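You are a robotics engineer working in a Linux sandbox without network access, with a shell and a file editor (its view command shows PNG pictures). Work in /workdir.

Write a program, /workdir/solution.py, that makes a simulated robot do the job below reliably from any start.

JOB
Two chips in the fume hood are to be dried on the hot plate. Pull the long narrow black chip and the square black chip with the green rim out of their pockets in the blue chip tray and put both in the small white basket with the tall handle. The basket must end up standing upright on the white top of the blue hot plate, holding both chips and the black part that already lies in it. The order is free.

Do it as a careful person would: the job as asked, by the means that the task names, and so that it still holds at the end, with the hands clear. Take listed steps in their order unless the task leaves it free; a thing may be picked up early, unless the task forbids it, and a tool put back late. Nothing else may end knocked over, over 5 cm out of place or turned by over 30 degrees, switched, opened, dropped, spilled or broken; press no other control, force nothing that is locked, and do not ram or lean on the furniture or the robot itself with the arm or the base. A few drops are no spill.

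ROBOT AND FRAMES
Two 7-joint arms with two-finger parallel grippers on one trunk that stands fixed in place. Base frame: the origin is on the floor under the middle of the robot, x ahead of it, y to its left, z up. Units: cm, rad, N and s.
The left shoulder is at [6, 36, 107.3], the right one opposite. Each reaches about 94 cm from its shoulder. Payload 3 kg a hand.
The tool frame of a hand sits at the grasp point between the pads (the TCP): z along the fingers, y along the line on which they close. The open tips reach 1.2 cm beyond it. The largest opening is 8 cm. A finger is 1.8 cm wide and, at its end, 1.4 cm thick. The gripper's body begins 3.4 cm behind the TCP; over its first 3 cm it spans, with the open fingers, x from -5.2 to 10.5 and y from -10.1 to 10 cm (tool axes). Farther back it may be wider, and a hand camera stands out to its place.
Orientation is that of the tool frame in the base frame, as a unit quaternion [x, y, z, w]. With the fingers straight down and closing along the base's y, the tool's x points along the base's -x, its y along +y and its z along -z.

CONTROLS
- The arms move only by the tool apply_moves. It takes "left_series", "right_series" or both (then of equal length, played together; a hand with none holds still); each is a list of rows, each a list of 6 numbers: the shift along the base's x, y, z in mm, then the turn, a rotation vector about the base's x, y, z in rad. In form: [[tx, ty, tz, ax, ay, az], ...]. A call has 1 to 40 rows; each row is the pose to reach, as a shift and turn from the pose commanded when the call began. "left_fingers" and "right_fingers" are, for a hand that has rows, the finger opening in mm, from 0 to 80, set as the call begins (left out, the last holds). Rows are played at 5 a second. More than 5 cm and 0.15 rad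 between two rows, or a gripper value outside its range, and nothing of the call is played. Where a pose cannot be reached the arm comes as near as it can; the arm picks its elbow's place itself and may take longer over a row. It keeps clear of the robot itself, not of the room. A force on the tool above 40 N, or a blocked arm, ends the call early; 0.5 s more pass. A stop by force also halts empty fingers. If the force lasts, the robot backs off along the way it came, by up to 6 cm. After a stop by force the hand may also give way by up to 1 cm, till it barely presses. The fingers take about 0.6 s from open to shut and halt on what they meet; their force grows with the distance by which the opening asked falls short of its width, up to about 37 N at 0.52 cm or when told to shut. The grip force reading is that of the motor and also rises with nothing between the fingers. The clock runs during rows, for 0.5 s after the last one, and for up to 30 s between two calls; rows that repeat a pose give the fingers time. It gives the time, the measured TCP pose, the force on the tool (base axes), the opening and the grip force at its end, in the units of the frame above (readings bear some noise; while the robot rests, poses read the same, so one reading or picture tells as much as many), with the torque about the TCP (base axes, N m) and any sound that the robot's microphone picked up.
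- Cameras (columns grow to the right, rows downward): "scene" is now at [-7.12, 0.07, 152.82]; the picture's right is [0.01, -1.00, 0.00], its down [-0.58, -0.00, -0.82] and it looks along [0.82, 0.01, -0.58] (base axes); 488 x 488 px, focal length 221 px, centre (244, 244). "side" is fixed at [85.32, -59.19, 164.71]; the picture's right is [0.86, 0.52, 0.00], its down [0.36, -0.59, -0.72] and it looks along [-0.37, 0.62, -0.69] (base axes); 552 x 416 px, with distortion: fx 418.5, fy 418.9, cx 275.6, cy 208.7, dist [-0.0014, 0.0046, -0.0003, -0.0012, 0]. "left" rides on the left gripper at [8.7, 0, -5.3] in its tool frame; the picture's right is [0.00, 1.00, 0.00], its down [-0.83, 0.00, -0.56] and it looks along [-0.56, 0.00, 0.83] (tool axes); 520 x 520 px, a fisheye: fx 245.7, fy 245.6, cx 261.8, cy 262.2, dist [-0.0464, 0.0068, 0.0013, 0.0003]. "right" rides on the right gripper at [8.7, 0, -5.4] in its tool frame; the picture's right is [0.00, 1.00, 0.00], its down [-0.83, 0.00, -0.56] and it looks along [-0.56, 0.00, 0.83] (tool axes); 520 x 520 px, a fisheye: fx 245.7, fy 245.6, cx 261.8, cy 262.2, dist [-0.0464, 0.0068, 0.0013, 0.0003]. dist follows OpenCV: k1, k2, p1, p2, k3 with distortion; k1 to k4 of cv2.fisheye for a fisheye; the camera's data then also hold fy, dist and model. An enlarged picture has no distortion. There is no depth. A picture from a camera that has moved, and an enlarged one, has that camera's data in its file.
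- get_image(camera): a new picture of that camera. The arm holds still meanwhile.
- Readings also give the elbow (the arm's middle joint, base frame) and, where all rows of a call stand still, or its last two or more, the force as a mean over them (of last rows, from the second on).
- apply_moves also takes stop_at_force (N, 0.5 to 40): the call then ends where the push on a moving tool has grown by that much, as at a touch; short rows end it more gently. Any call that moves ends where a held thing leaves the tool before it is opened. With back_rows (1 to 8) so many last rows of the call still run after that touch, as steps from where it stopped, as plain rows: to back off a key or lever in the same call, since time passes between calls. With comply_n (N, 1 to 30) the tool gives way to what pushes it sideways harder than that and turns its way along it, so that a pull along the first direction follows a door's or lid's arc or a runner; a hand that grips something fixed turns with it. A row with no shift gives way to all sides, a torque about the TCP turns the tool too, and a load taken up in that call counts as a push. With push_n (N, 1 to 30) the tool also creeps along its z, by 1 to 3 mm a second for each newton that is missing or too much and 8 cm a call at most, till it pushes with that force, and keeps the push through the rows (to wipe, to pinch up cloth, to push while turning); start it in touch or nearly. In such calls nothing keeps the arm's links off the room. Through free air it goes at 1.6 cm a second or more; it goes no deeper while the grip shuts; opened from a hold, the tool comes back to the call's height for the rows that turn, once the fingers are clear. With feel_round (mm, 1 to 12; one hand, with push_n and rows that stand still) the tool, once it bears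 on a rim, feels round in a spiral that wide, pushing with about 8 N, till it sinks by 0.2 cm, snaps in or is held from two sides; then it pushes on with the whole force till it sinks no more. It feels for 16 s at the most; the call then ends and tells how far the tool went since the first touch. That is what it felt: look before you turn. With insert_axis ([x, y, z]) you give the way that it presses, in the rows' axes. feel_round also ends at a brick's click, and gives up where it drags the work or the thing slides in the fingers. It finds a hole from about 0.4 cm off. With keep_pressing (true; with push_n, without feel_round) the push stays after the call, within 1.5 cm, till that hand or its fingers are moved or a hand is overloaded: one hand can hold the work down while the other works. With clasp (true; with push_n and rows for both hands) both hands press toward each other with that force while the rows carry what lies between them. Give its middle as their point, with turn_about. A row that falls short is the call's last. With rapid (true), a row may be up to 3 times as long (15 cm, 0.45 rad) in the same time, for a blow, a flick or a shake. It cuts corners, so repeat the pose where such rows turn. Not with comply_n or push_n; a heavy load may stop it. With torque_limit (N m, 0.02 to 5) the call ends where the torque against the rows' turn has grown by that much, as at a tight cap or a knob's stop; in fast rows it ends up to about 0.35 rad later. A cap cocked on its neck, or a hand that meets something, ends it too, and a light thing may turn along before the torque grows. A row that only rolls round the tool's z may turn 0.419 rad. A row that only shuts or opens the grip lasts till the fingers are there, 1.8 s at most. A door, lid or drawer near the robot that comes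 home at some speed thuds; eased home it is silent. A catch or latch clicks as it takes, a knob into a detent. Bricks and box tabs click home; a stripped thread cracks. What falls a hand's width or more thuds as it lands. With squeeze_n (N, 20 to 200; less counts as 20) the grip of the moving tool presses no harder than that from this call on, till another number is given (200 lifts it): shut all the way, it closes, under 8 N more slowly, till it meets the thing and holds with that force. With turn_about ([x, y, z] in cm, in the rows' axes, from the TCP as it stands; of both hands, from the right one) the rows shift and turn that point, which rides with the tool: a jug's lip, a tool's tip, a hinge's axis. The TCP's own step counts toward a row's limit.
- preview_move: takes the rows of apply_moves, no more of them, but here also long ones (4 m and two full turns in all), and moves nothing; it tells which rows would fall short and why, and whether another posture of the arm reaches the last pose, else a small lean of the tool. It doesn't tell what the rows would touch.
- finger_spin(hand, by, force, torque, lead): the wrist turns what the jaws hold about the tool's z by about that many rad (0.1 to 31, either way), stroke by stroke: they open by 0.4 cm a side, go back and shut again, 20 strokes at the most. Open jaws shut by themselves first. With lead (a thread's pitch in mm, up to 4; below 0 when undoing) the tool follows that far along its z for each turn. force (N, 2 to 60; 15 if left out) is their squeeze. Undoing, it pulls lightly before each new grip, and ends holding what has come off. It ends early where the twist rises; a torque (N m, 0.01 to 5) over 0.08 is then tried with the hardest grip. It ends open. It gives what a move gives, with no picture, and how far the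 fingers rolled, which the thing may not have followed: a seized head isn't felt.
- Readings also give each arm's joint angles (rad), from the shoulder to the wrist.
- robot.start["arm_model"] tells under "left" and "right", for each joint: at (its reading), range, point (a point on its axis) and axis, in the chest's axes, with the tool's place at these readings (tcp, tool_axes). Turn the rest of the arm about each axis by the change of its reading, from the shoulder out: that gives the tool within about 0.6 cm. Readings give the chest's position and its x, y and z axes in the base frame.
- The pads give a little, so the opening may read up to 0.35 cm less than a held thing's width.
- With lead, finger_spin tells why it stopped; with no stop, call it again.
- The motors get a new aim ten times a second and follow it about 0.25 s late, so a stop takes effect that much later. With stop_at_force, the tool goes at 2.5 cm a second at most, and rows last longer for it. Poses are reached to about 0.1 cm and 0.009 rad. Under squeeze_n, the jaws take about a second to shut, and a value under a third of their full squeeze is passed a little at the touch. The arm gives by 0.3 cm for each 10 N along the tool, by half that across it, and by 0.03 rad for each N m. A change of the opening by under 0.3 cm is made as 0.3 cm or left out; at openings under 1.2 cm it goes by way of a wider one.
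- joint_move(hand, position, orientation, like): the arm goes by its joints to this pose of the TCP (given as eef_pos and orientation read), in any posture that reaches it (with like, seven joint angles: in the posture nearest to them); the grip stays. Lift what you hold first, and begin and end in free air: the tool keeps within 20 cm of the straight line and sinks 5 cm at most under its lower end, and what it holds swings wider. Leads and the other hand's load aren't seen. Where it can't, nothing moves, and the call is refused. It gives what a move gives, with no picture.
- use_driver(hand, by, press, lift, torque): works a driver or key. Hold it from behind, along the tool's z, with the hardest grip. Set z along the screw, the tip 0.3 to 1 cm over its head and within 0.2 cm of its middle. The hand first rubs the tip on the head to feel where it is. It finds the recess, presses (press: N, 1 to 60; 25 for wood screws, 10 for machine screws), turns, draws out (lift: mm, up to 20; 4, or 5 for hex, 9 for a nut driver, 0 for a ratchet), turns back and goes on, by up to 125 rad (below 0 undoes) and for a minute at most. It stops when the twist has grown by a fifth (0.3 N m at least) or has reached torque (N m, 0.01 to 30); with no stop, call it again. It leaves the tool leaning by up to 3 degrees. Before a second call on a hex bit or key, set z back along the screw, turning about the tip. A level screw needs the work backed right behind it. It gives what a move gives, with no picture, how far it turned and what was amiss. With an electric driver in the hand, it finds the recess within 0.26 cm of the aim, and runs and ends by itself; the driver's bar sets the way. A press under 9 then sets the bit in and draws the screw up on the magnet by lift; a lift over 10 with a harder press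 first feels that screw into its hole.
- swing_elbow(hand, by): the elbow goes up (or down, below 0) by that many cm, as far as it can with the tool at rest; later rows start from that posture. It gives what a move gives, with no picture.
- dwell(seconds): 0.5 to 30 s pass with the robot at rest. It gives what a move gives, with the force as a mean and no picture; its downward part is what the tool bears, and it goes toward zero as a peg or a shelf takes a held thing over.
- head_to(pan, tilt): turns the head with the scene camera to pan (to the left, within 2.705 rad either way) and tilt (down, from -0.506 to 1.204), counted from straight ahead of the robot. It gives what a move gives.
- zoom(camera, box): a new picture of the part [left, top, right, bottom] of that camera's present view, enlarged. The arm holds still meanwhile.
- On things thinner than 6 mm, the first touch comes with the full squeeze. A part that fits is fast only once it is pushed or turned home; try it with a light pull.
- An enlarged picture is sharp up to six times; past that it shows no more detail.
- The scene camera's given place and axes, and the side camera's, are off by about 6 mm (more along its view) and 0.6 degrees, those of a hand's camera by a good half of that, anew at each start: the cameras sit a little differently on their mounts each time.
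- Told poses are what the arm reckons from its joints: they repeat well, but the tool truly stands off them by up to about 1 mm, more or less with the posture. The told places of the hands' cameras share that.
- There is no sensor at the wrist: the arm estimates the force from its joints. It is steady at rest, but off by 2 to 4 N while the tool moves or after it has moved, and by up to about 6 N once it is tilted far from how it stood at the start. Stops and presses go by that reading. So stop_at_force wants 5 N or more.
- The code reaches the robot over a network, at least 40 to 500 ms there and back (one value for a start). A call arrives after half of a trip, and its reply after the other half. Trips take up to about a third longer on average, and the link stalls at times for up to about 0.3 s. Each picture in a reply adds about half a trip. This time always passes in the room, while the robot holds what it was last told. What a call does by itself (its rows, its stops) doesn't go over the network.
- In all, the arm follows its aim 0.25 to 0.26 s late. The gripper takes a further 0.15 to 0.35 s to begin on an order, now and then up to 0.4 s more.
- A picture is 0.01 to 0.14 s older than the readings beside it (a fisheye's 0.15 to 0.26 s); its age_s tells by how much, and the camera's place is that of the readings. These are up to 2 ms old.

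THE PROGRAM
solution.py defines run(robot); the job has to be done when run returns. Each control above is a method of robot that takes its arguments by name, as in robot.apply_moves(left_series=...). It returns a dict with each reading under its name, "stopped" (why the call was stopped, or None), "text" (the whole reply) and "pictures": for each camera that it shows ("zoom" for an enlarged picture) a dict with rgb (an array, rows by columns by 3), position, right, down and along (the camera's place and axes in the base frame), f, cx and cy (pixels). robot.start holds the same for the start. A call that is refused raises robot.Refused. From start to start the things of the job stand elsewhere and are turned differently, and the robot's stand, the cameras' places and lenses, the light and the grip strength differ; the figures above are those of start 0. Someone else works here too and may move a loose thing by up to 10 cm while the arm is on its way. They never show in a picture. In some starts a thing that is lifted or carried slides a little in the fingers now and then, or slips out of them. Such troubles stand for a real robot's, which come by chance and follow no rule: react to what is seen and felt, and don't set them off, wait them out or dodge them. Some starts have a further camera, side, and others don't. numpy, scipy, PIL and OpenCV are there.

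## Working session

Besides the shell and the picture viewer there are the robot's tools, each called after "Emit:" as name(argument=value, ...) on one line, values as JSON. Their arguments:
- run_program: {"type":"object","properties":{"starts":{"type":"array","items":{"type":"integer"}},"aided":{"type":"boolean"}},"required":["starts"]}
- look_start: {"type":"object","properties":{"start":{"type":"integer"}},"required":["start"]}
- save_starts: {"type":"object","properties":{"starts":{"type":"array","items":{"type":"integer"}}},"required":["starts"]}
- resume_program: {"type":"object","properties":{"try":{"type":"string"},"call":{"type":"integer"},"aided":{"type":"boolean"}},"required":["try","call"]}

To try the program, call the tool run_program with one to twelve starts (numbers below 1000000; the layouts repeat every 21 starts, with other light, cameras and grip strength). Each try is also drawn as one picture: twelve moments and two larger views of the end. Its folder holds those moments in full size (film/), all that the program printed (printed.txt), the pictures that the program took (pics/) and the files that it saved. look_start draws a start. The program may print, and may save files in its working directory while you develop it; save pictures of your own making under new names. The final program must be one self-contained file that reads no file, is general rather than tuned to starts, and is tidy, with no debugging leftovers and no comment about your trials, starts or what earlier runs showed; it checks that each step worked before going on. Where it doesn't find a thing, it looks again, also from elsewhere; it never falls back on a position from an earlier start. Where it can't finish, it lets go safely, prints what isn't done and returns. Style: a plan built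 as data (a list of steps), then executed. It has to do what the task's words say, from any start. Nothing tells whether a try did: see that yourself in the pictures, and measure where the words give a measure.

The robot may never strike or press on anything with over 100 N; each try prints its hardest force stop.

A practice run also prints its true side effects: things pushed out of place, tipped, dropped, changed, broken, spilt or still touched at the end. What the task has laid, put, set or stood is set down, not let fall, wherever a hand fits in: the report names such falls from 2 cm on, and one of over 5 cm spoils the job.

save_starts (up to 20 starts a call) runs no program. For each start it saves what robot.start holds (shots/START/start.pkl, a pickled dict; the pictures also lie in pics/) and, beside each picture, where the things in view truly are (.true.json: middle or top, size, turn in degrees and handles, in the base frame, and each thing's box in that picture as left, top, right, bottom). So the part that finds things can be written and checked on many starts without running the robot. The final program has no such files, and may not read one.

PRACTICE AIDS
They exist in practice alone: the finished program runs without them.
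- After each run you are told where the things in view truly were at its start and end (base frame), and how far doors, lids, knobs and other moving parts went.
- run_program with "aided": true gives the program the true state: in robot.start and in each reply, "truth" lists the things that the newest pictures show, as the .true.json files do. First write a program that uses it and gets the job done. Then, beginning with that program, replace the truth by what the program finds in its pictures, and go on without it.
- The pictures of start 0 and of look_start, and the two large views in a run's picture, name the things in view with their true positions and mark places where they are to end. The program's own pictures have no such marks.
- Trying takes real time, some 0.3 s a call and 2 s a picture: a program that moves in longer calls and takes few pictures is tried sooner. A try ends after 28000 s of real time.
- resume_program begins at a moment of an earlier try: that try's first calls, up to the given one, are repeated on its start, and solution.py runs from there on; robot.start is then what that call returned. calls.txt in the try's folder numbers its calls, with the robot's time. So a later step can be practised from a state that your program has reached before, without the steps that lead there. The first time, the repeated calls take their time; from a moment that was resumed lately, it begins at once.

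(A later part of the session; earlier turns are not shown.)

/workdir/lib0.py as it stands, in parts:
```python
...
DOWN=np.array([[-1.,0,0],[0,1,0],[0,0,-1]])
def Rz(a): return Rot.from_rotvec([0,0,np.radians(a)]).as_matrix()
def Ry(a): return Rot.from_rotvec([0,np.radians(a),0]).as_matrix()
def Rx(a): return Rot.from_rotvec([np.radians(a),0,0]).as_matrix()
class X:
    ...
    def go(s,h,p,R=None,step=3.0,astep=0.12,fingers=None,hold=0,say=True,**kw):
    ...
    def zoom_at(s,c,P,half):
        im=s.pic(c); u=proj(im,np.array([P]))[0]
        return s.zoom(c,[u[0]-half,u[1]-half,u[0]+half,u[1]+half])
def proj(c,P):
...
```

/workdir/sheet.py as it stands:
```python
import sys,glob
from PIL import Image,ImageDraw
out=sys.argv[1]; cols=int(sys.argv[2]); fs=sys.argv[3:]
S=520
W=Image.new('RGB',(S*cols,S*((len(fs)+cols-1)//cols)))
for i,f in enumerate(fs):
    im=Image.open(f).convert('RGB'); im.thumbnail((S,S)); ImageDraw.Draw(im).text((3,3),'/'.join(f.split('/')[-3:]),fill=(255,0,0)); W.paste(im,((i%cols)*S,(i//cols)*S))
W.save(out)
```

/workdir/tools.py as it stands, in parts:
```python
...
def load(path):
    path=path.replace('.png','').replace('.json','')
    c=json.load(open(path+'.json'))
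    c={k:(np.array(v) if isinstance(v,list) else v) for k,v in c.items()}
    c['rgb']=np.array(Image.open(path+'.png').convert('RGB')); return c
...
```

View /workdir/pics/a.png

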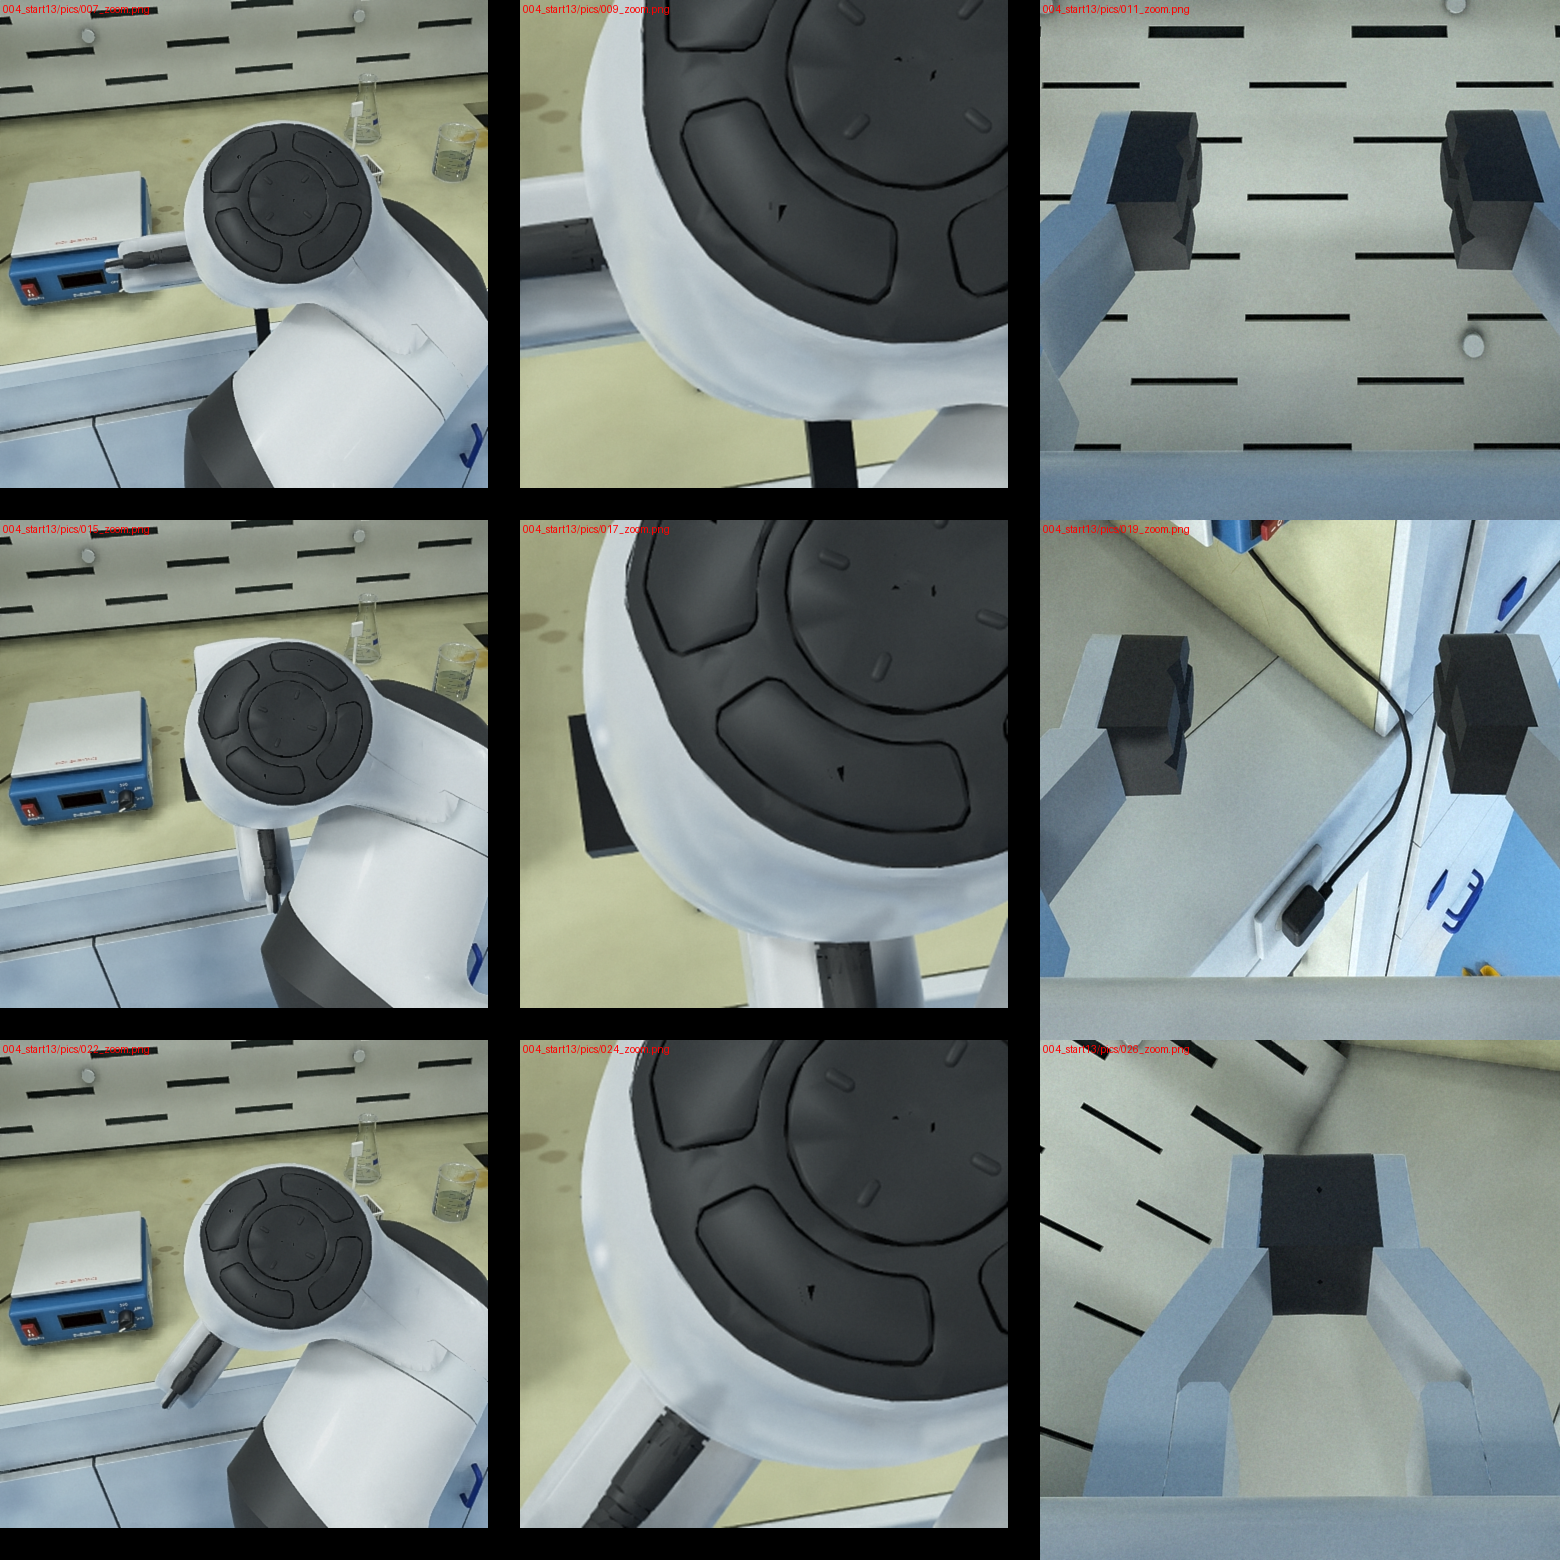

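```bash
cd /workdir; cat lib0.py > solution.py; cat >> solution.py <<'E'
def run(robot):
    x=X(robot); T=x.T
    x.go('left',[30,36,120],DOWN)
    x.go('right',[35,-15,112],DOWN)
    x.go('left',[35,15,112],Rx(-56)@Rz(-90)@DOWN)
    P=np.array([35,-15,112.])
    for yaw,f in((0,40),(90,40)):
        R=Rz(yaw)@DOWN
        x.go('right',P,R,fingers=f,hold=5)
        x.zoom_at('left',P-R[:,2]*12,130)
        x.zoom_at('left',P-R[:,2]*2,45)
    x.go('left',[30,36,120],DOWN)
    x.go('right',[35,-15,105],DOWN)
    g=np.array(T['ball grid chip']['centre'])
    x.go('right',[g[0],g[1],92],DOWN,fingers=41)
    x.go('right',[g[0],g[1],90],DOWN)
    for z in np.arange(89.7,88.6,-0.1):
        r=x.go('right',[g[0],g[1],z],DOWN,hold=2)
        if r['right_wrist_force'][2]>8: break
    x.zoom_at('right',g,60)
    r=x.go('right',x.p['right'],fingers=0,hold=8,squeeze_n=20)
    print(r['text'])
    x.zoom_at('right',g,60)
    x.go('right',x.p['right']+[0,0,3],step=0.5)
    x.zoom_at('right',g+[0,0,3],60)
    x.zoom_at('side',g+[0,0,3],35)
    print(x.T['ball grid chip'],x.T.get('chip tray'))
E
```

```text
(no output)
```

Emit:
run_program(starts=[13], aided=true)

```text
start 13: the program ran to its end; ended at 50 s after 35 calls; force stops 0; side effects: chip4 is still touched; picture: runs/005_start13/film.png
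truly, at the start (base frame, cm): long chip middle [63.1, -6.4, 88.3], turned -15.0 degrees; dipping basket middle [81.9, -34.2, 95.2], turned 11.0 degrees; ball grid chip middle [57.5, -16.0, 88.1], turned -90.0 degrees; blue hot plate top top [70.0, 17.0, 97.0], turned -90.0 degrees; blue hot plate heat dial middle [56.7, 10.6, 92.2], turned to 0.0 degrees (shut 0.0, open 240.0)
truly, at the end (base frame, cm): long chip middle [63.1, -6.2, 88.3], turned -16.0 degrees; dipping basket middle [81.9, -34.2, 95.2], turned 11.0 degrees; ball grid chip middle [57.5, -16.0, 90.7], turned -90.0 degrees; blue hot plate top top [70.0, 17.0, 97.0], turned -90.0 degrees; chip tray middle [60.0, -10.7, 87.8], turned -90.0 degrees; blue hot plate heat dial middle [56.7, 10.6, 92.2], turned to 0.0 degrees (shut 0.0, open 240.0); power module middle [81.8, -34.2, 88.6], turned 11.0 degrees; blue hot plate plug middle [44.8, 57.4, 103.0], turned -90.0 degrees; blue hot plate middle [69.0, 17.0, 92.2], turned -90.0 degrees; blue hot plate cord middle [54.0, 43.3, 89.6]; second fume hood socket switch middle [44.0, 57.4, 152.5], turned to 13.0 degrees (shut -13.0, open 13.0); beaker middle [80.0, -53.0, 92.3], turned -90.0 degrees
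truly, parts that move: blue hot plate heat dial turns from 0 (shut) to 240 (open) degrees: 0 at the start, 0 to 0 on the way, 0 at the end; first fume hood nitrogen valve turns from 0 (shut) to 90 (open) degrees: 0 at the start, 0 to 0 on the way, 0 at the end; first fume hood water valve turns from 0 (shut) to 90 (open) degrees: 0 at the start, 0 to 0 on the way, 0 at the end; blue hot plate power switch turns from -13 (shut) to 13 (open) degrees: -13 at the start, -13 to -13 on the way, -13 at the end; second fume hood socket switch turns from -13 (shut) to 13 (open) degrees: 13 at the start, 13 to 13 on the way, 13 at the end
503] stop None pics []
go right [ 57.5 -16.   89.4] -> [57.53, -15.97, 89.43] F [-0.3, -0.4, 1.2] w 4.0 g 0.1 el [22.6, -33.18, 135.3] q [-0.026, 0.298, 0.396, 2.206, -0.187, 0.67, 0.503] stop None pics []
go right [ 57.5 -16.   89.3] -> [57.54, -15.97, 89.42] F [-0.6, -0.2, 3.1] w 4.0 g 0.1 el [22.6, -33.29, 135.3] q [-0.026, 0.298, 0.396, 2.206, -0.185, 0.668, 0.501] stop None pics []
go right [ 57.5 -16.   89.2] -> [57.55, -15.96, 89.42] F [-1.5, -0.7, 5.3] w 4.0 g 0.1 el [22.6, -33.29, 135.3] q [-0.028, 0.298, 0.396, 2.208, -0.185, 0.665, 0.499] stop None pics []
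go right [ 57.5 -16.   89.1] -> [57.57, -15.95, 89.41] F [-2.0, -1.1, 7.4] w 4.0 g 0.0 el [22.71, -33.3, 135.29] q [-0.028, 0.298, 0.396, 2.206, -0.185, 0.665, 0.499] stop None pics []
go right [ 57.5 -16.   89. ] -> [57.57, -15.94, 89.41] F [-0.2, -0.8, 9.0] w 4.0 g 0.0 el [22.6, -33.3, 135.29] q [-0.026, 0.298, 0.396, 2.208, -0.185, 0.661, 0.501] stop None pics []
go right [ 57.5 -16.   89. ] -> [57.58, -15.95, 89.4] F [-0.3, -0.1, 9.0] w 3.4 g 17.2 el [22.6, -33.3, 135.29] q [-0.026, 0.298, 0.394, 2.21, -0.187, 0.658, 0.503] stop None pics []
time: 45.2
left_eef_pos: [29.98, 35.99, 119.96]
left_orientation: [-0.001, 1.0, 0.001, 0.001]
left_wrist_force: [0.4, -0.4, -0.1]
left_mean force: [0.47, -0.38, -0.09]
left_wrist_torque: [-0.07, 0.04, 0.14]
left_gripper_width: 7.99
left_grasp_force: 0.1
left_joint angles: [0.356, -1.059, -0.202, 2.548, -0.178, 1.641, 0.246]
left_elbow: [-15.49, 45.8, 129.81]
right_eef_pos: [57.58, -15.95, 89.4]
right_orientation: [0.001, 1.0, 0.001, 0.003]
right_wrist_force: [-0.3, -0.1, 9.0]
right_mean force: [-0.4, -0.13, 9.12]
right_wrist_torque: [-0.03, -0.03, -0.04]
right_gripper_width: 3.4
right_grasp_force: 17.2
right_joint angles: [-0.026, 0.298, 0.394, 2.21, -0.187, 0.658, 0.503]
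right_elbow: [22.6, -33.3, 135.29]
right joints allow a turn about the tool's z of: [1.745, -4.712]
chest position: [-0.02, -0.02, 107.3]
chest axes: [[1.0, 0.0, 0.0002], [0.0, 1.0, 0.0], [-0.0002, 0.0, 1.0]]
head pan, tilt: [0.126, 0.59]
go right [ 57.5 -16.   92. ] -> [57.51, -16.01, 92.01] F [-0.6, -0.6, -0.8] w 3.4 g 18.0 el [20.99, -33.3, 136.2] q [-0.037, 0.243, 0.41, 2.204, -0.147, 0.717, 0.475] stop None pics []
{'name': 'ball grid chip', 'centre': [57.5, -16.0, 90.7], 'size': [3.5, 3.5, 0.4], 'yaw': -90.0, 'tilt': 0, 'foot_top_z': [90.5, 90.9]} {'name': 'chip tray', 'centre': [60.0, -10.7, 87.8], 'size': [16.0, 11.0, 0.7], 'yaw': -90.0, 'tilt': 0, 'foot_top_z': [87.5, 88.2]}
```

```bash
cd /workdir; python3 sheet.py pics/a.png 4 runs/005_start13/pics/*zoom*.png
```

```text
(no output)
```

View /workdir/pics/a.png

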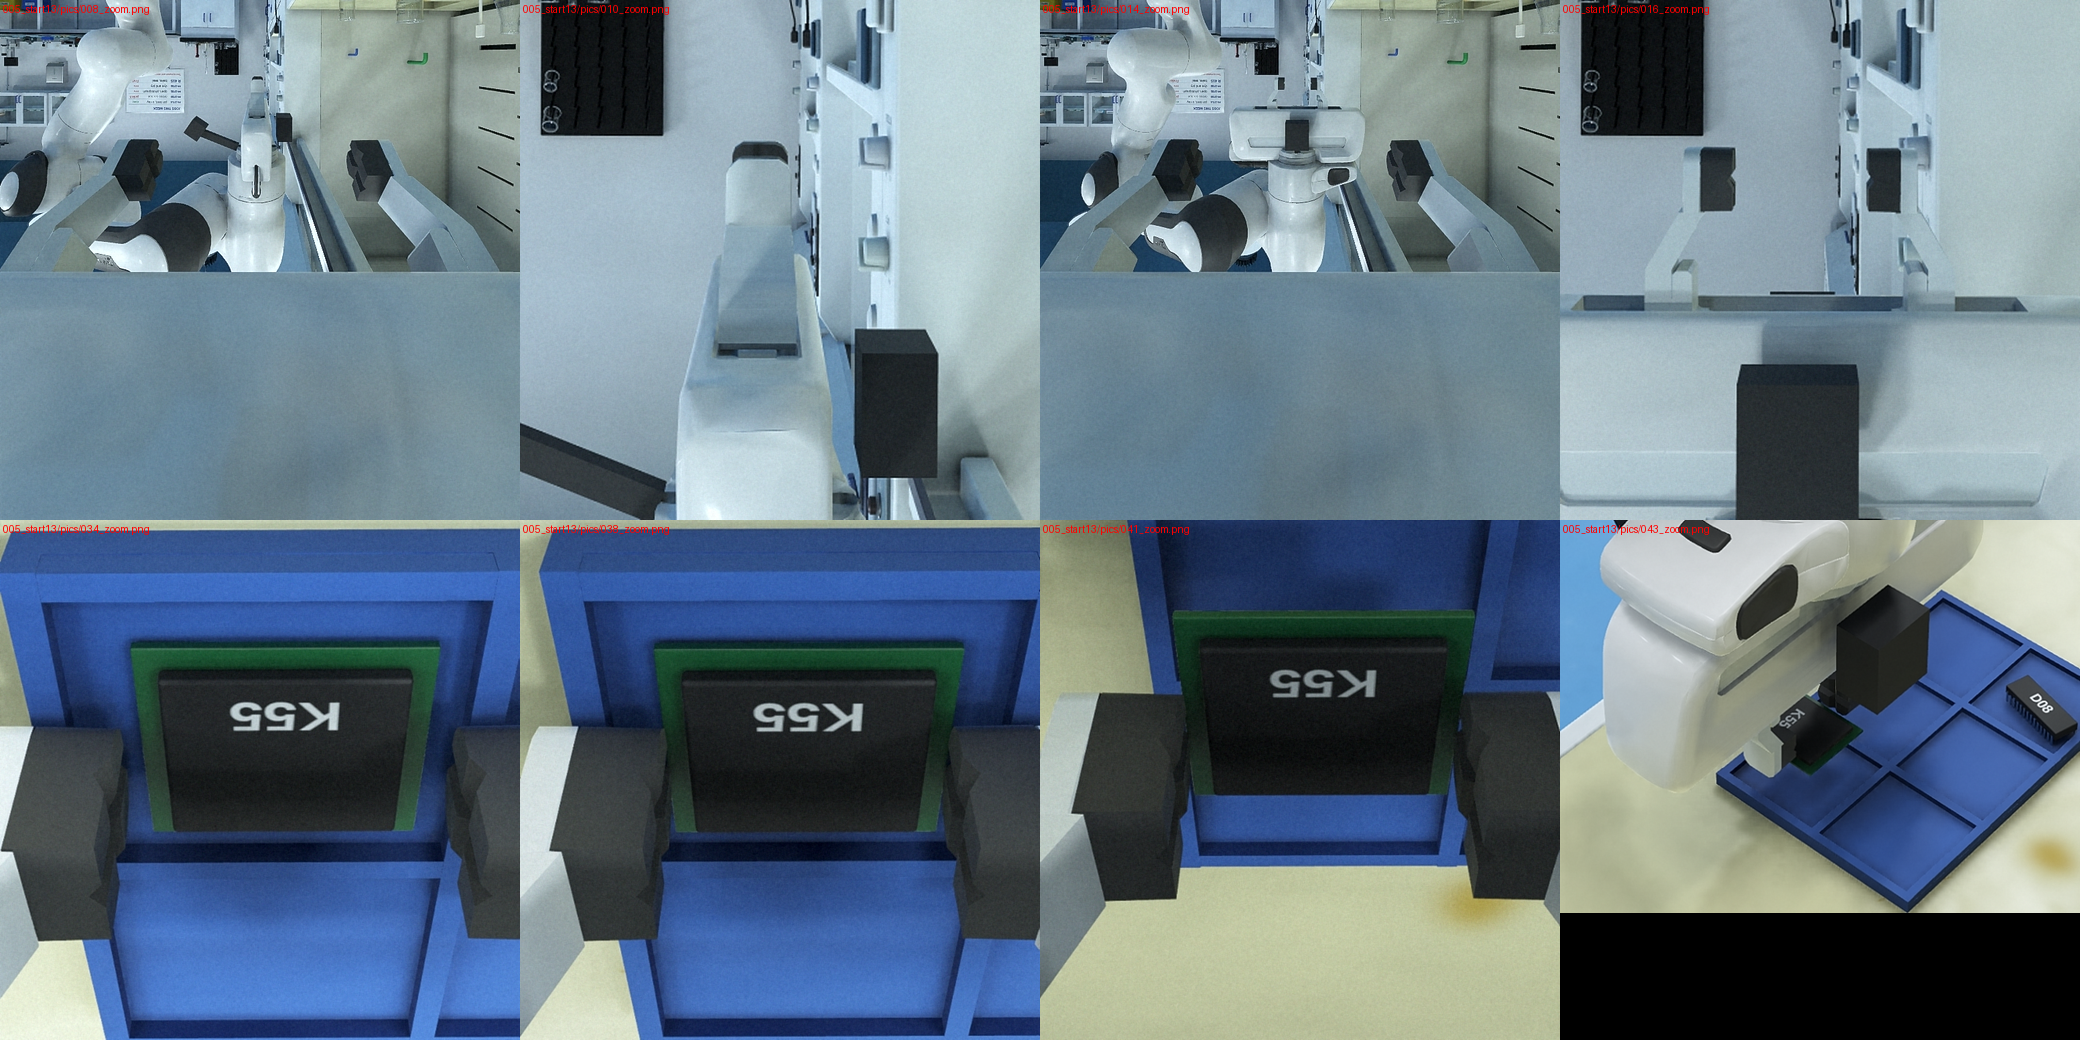

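```bash
cd /workdir; cat > meas.py <<'E'
from tools import *
from lib0 import *
np.set_printoptions(precision=2,suppress=True)
P='runs/005_start13/pics/'
def ortho(c,R,axis,off,lo,hi,res=30):
    tcp=np.array([35,-15,112.])
    a=np.arange(lo[0],hi[0],1/res); b=np.arange(lo[1],hi[1],1/res)
    A,B=np.meshgrid(a,b)
    L=np.zeros(A.shape+(3,)); L[...,axis]=A; L[...,2]=B; L[...,1-axis]=off
    u=proj(c,(L.reshape(-1,3)@R.T+tcp)).reshape(A.shape+(2,)).astype('f4')
    im=cv2.remap(c['rgb'],u[...,0],u[...,1],cv2.INTER_CUBIC)
    for v in range(int(lo[0]),int(hi[0])+1):
        X=int((v-lo[0])*res); cv2.line(im,(X,0),(X,im.shape[0]),(255,0,0) if v%5==0 else (255,255,0),1); cv2.putText(im,str(v),(X+2,12),0,.35,(255,0,0))
    for v in range(int(lo[1]),int(hi[1])+1):
        Y=int((v-lo[1])*res); cv2.line(im,(0,Y),(im.shape[1],Y),(255,0,0) if v%5==0 else (255,255,0),1); cv2.putText(im,str(v),(2,Y-2),0,.35,(255,0,0))
    return im
a=ortho(load(P+'008_zoom'),DOWN,0,0,(-8,-27),(14,3))
b=ortho(load(P+'014_zoom'),Rz(90)@DOWN,1,0,(-13,-27),(13,3))
c=ortho(load(P+'016_zoom'),Rz(90)@DOWN,1,0,(-5,-6),(5,2),80)
d=ortho(load(P+'010_zoom'),DOWN,0,2.7,(-5,-6),(4,2),80)
W=np.zeros((1540,1540,3),'u1'); W[:900,:660]=a; W[:900,660:1440]=b; W[900:,:800]=c; W[900:,800:1520]=d
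Image.fromarray(W).save('pics/a.png')
E
python3 meas.py
```

```text
(no output)
```

View /workdir/pics/a.png

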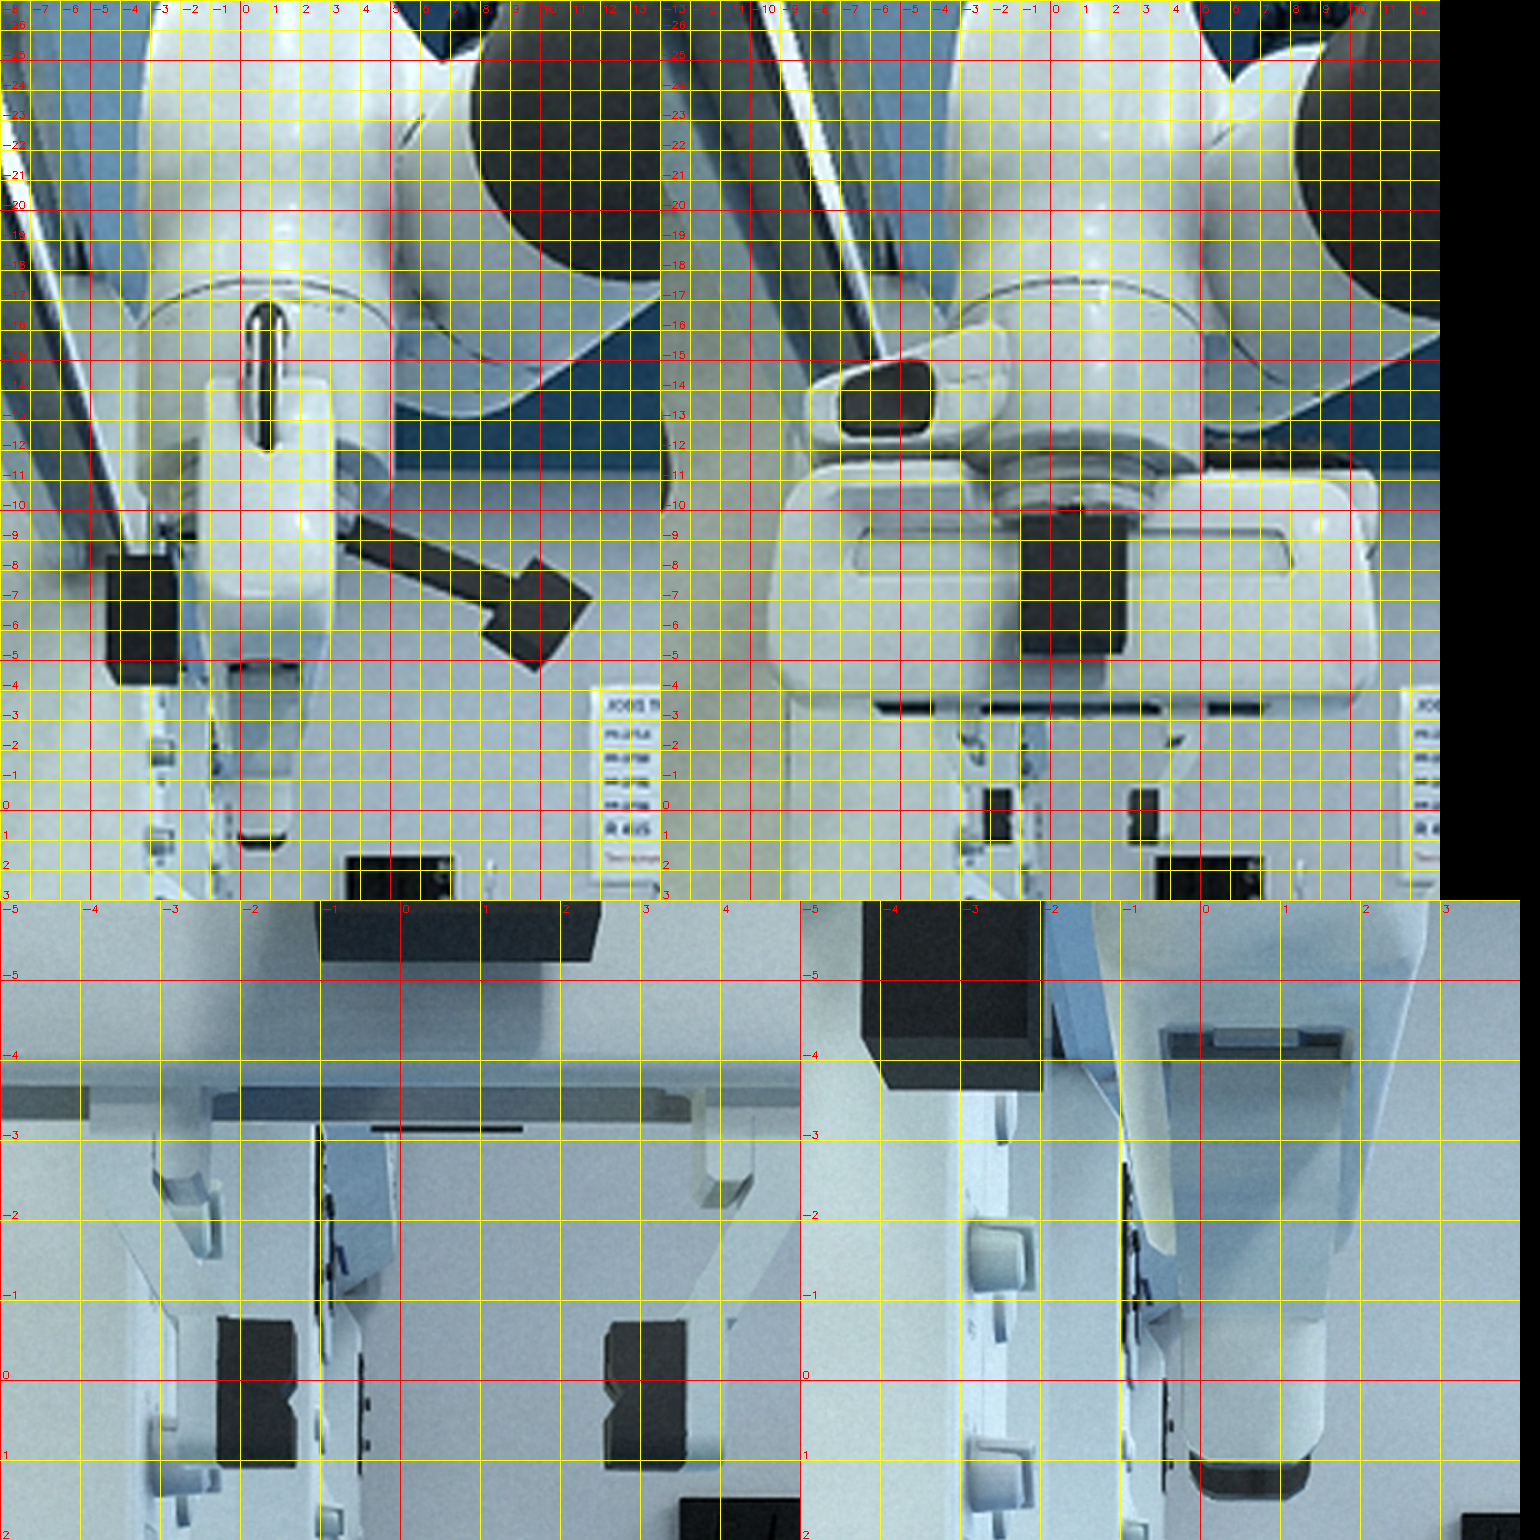

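```bash
cd /workdir; cat lib0.py > solution.py; cat >> solution.py <<'E'
def run(robot):
    x=X(robot); T=x.T
    b=np.array(T['dipping basket']['centre']); yaw=T['dipping basket']['yaw']; top=np.array(T['blue hot plate top']['top'])
    x.go('left',[25,40,118],DOWN)
    x.go('right',[25,-25,112],DOWN)
    tab=b+Rz(yaw)@[3.1,0,6.8]
    R=Rz(yaw)@Ry(-30)@DOWN
    r=robot.preview_move(right_series=[[100,0,0,0,0,0],[800,0,0,0,0,0],[600,0,0,0,0,0]]); print(r)
    x.go('right',tab-R[:,2]*6,R,fingers=50)
    x.zoom_at('right',tab,70)
    x.go('right',tab,R,step=1.5)
    x.go('right',tab,R,fingers=0,hold=6)
    x.zoom_at('right',tab-[0,0,6],110)
    x.go('right',tab+[0,0,11.5],R,step=1.5)
    x.zoom_at('right',tab+[0,0,5],110)
    print(T['dipping basket'])
    R2=Rz(20)@Ry(-30)@DOWN
    dest=top+Rz(20)@[3.2,0,14.5]
    x.go('right',dest+[0,0,2],R2,step=2)
    print(T['dipping basket'])
    x.zoom_at('right',dest-[0,0,4],110)
    x.go('right',dest-[0,0,1],R2,step=.3,stop_at_force=5)
    print(x.last['text'])
    x.go('right',x.p['right'],R2,fingers=50,hold=5)
    x.go('right',x.p['right']-R2[:,2]*8,R2)
    print(T['dipping basket'])
    x.zoom_at('right',top+[0,0,5],90)
    x.go('right',[25,-35,112],DOWN)
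    x.zoom_at('scene',top+[0,0,5],40)
    x.zoom_at('side',top+[0,0,5],60)
    for a,d,h in ((20,6,12),(-25,5,12),(65,5,12)):
        R=Rz(a)@Ry(-10)@DOWN
        x.go('left',top+Rz(a)@[-d,0,h],R)
        x.zoom_at('left',top+[0,0,3],75)
        x.zoom_at('left',top+[0,0,8],130)
    print(T['dipping basket'],T['power module'])
E
```

```text
(no output)
```

Emit:
run_program(starts=[6], aided=true)

```text
start 6: the program ran to its end; ended at 41 s after 41 calls; force stops 0; side effects: hood2 sash is still touched; picture: runs/006_start6/film.png
truly, at the start (base frame, cm): long chip middle [51.4, -1.3, 88.5], turned -166.0 degrees; dipping basket middle [54.2, -22.3, 95.2], turned 8.0 degrees; ball grid chip middle [47.5, -11.0, 88.1], turned -90.0 degrees; blue hot plate top top [60.0, 22.0, 97.0], turned -90.0 degrees; blue hot plate heat dial middle [46.7, 15.6, 92.2], turned to 0.0 degrees (shut 0.0, open 240.0); blue hot plate power switch middle [47.2, 29.4, 92.5], turned to -13.0 degrees (shut -13.0, open 13.0); chip tray middle [50.0, -6.0, 87.8], turned -90.0 degrees; power module middle [54.1, -22.3, 88.6], turned 8.0 degrees
truly, at the end (base frame, cm): long chip middle [51.4, -1.3, 88.5], turned -166.0 degrees; dipping basket middle [60.2, 22.1, 104.7], turned 20.0 degrees; ball grid chip middle [47.5, -11.0, 88.1], turned -90.0 degrees; blue hot plate top top [60.0, 22.0, 97.0], turned -90.0 degrees; blue hot plate power switch middle [47.2, 29.4, 92.5], turned to -13.0 degrees (shut -13.0, open 13.0); power module middle [60.1, 22.0, 98.1], turned 20.0 degrees; blue hot plate heat dial middle [46.7, 15.6, 92.2], turned to 0.0 degrees (shut 0.0, open 240.0); blue hot plate middle [59.0, 22.0, 92.2], turned -90.0 degrees; blue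 hot plate cord middle [44.0, 48.3, 89.6]; chip tray middle [50.0, -6.0, 87.8], turned -90.0 degrees; blue hot plate plug middle [34.8, 62.4, 103.0], turned -90.0 degrees
truly, parts that move: blue hot plate heat dial turns from 0 (shut) to 240 (open) degrees: 0 at the start, 0 to 0 on the way, 0 at the end; blue hot plate power switch turns from -13 (shut) to 13 (open) degrees: -13 at the start, -13 to -13 on the way, -13 at the end
eft_wrist_torque: [-0.32, -0.18, 0.14]
left_gripper_width: 8.0
left_grasp_force: 0.0
left_joint angles: [0.419, -1.295, -0.304, 2.649, -0.3, 1.77, 0.276]
left_elbow: [-18.8, 49.69, 123.5]
right_eef_pos: [63.03, 23.11, 111.44]
right_orientation: [-0.168, 0.951, 0.045, 0.254]
right_wrist_force: [2.0, -2.4, 1.0]
right_wrist_torque: [0.16, 0.24, 0.37]
right_gripper_width: 2.37
right_grasp_force: 34.2
right_joint angles: [0.77, 0.661, 0.108, 1.155, -0.394, 0.892, 0.672]
right_elbow: [24.0, -17.3, 127.18]
right joints allow a turn about the tool's z of: [1.571, -4.538]
chest position: [-0.01, -0.0, 107.29]
chest axes: [[1.0, 0.0, 0.0], [0.0, 1.0, 0.0], [0.0, 0.0, 1.0]]
head pan, tilt: [-0.033, 0.632]
stopped in row 10 (right hand): the force on the tool changed by as much as was asked; the commanded pose now lies on the row's line, as far along as the tool got
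go right [ 63.03  23.11 111.44] -> [63.03, 23.1, 111.44] F [2.0, -2.5, 0.6] w 4.98 g 0.0 el [24.0, -17.3, 127.18] q [0.77, 0.661, 0.108, 1.155, -0.394, 0.892, 0.672] stop None pics []
go right [ 59.27  21.74 118.37] -> [59.27, 21.72, 118.33] F [0.7, -1.5, -1.2] w 4.98 g 0.0 el [21.2, -19.5, 130.99] q [0.784, 0.503, 0.124, 1.237, -0.382, 0.974, 0.675] stop None pics []
{'name': 'dipping basket', 'centre': [60.2, 22.1, 104.7], 'size': [7.2, 7.0, 15.5], 'yaw': 20.0, 'tilt': 0, 'foot_top_z': [97.0, 112.5]}
go right [ 25. -35. 112.] -> [56.09, 16.15, 117.32] F [0.7, -1.4, 0.7] w 4.98 g 0.1 el [17.71, -23.92, 135.3] q [0.738, 0.29, 0.129, 1.56, -0.347, 0.908, 0.703] stop stopped in row 4 (right hand): the arm was blocked (hand on something outside); the commanded pose is now the measured one pics []
go left [ 54.36  19.95 109.  ] -> [45.22, 26.21, 111.77] F [-1.6, 0.2, -0.4] w 8.0 g 0.0 el [-1.39, 42.51, 138.4] q [0.531, -0.55, -0.23, 2.498, -0.211, 1.096, 0.654] stop None pics []
go left [ 55.47  24.11 109.  ] -> [46.3, 30.46, 111.77] F [-2.0, -0.2, 0.8] w 8.0 g 0.0 el [-1.0, 46.59, 137.41] q [0.679, -0.607, -0.489, 2.496, -0.274, 1.094, -0.183] stop None pics []
go left [ 57.89  17.47 109.  ] -> [47.08, 28.09, 111.73] F [-0.4, -0.4, 2.4] w 8.0 g 0.1 el [-0.09, 43.39, 138.48] q [0.583, -0.527, -0.339, 2.471, -0.237, 1.07, 0.387] stop None pics []
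{'name': 'dipping basket', 'centre': [60.2, 22.1, 104.7], 'size': [7.2, 7.0, 15.5], 'yaw': 20.0, 'tilt': 0, 'foot_top_z': [97.0, 112.5]} {'name': 'power module', 'centre': [60.1, 22.0, 98.1], 'size': [4.8, 3.2, 1.4], 'yaw': 20.0, 'tilt': 0, 'foot_top_z': [97.4, 98.8]}
```

```bash
cd /workdir; head -c 3500 runs/006_start6/printed.txt; python3 sheet.py pics/a.png 4 runs/006_start6/pics/*zoom*.png
```

```text
go left [ 25.  40. 118.] -> [25.04, 40.02, 117.95] F [-2.1, -1.9, 0.7] w 8.0 g 0.0 el [-18.8, 49.8, 123.37] q [0.419, -1.297, -0.307, 2.649, -0.3, 1.77, 0.274] stop None pics []
go right [ 25. -25. 112.] -> [25.03, -25.03, 111.95] F [0.0, 1.0, 0.0] w 8.0 g 0.0 el [-16.2, -49.2, 127.29] q [0.534, -1.166, -0.009, 2.813, -0.007, 1.494, 0.531] stop None pics []
{'stopped': None, 'text': 'right hand would fall short: row 2, 3 (row 2: the arm is stretched; short by 23.8 cm and 0.0 rad; no clear posture reaches the last pose from here; it does with the tool turned by [0.367, -0.367, 0.0] rad about the base axes)', 'right hand would fall short': 'row 2, 3 (row 2: the arm is stretched; short by 23.8 cm and 0.0 rad; no clear posture reaches the last pose from here; it does with the tool turned by [0.367, -0.367, 0.0] rad about the base axes)', 'truth': [{'name': 'long chip', 'centre': [51.4, -1.3, 88.5], 'size': [3.7, 1.4, 0.8], 'yaw': -166.0, 'tilt': 5, 'foot_top_z': [87.9, 89.1]}, {'name': 'dipping basket', 'centre': [54.2, -22.3, 95.2], 'size': [7.2, 7.0, 15.5], 'yaw': 8.0, 'tilt': 0, 'foot_top_z': [87.5, 103.0]}, {'name': 'ball grid chip', 'centre': [47.5, -11.0, 88.1], 'size': [3.5, 3.5, 0.4], 'yaw': -90.0, 'tilt': 0, 'foot_top_z': [87.9, 88.3]}, {'name': 'blue hot plate top', 'top': [60.0, 22.0, 97.0], 'size': [17.6, 17.6], 'yaw': -90.0}, {'name': 'blue hot plate plug',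 'centre': [34.8, 62.4, 103.0], 'size': [3.6, 4.0, 4.3], 'yaw': -90.0, 'tilt': 90, 'foot_top_z': [101.0, 105.0]}, {'name': 'blue hot plate cord', 'centre': [44.0, 48.3, 89.6], 'corners': [[62.0, 32.1, 90.0], [33.9, 62.7, 98.6], [32.5, 58.8, 91.3], [62.0, 32.1, 90.0]], 'top_z': 100.0}, {'name': 'blue hot plate power switch', 'centre': [47.2, 29.4, 92.5], 'handles': [[46.8, 29.4, 92.4]], 'moves': 'turns', 'axis': [0.0, 1.0, 0.0], 'pivot': [47.3, 29.4, 92.5], 'now': -13.0, 'shut_open': [-13.0, 13.0]}, {'name': 'power module', 'centre': [54.1, -22.3, 88.6], 'size': [4.8, 3.2, 1.4], 'yaw': 8.0, 'tilt': 0, 'foot_top_z': [87.9, 89.3]}, {'name': 'chip tray', 'centre': [50.0, -6.0, 87.8], 'size': [16.0, 11.0, 0.7], 'yaw': -90.0, 'tilt': 0, 'foot_top_z': [87.5, 88.2]}, {'name': 'blue hot plate heat dial', 'centre': [46.7, 15.6, 92.2], 'handles': [[46.4, 15.6, 92.2]], 'moves': 'turns', 'axis': [1.0, 0.0, 0.0], 'pivot': [48.0, 15.6, 92.2], 'now': 0.0, 'shut_open': [0.0, 240.0]}], 'pictures': {}}
go right [ 54.3  -22.29 107.2 ] -> [54.29, -22.29, 107.16] F [2.6, -3.0, 0.0] w 4.99 g 0.0 el [4.5, -37.79, 139.9] q [0.396, -0.316, -0.133, 2.595, -0.295, 0.356, 0.374] stop None pics []
go right [ 57.27 -21.87 102.  ] -> [57.25, -21.88, 101.95] F [0.6, -2.9, 1.9] w 4.99 g 0.0 el [10.3, -35.49, 139.69] q [0.367, -0.124, -0.129, 2.555, -0.33, 0.199, 0.403] stop None pics []
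go right [ 57.27 -21.87 102.  ] -> [57.25, -21.9, 101.95] F [0.6, -2.8, 1.9] w 2.37 g 34.4 el [10.3, -35.49, 139.69] q [0.367, -0.124, -0.129, 2.557, -0.332, 0.199, 0.405] stop None pics []
go right [ 57.27 -21.87 113.5 ] -> [57.28, -21.84, 113.51] F [2.8, -1.6, -2.9] w 2.37 g 33.7 el [4.61, -37.79, 139.9] q [0.41, -0.314, -0.131, 2.421, -0.218, 0.524, 0.297] stop None pics []
{'name': 'dipping basket', 'centre': [54.2, -22.3, 106.8], 'size': [7.2, 7.0, 15.5], 'yaw': 8.0, 'tilt': 0, 'foot_top_z': [99.0, 114.5]}
go right [ 63.01  23.09 113.5 ] -> [63.02, 22.99, 113.42] F [1.3, -2.5, 0.2] w 2.37 g 33.9 el [23.8, -17.4, 127.39] q [0.77, 0.654, 0.113, 1.119, -0.387, 0.934, 0.656] stop None pics []
{'name': 'dipping basket', 'centr
```

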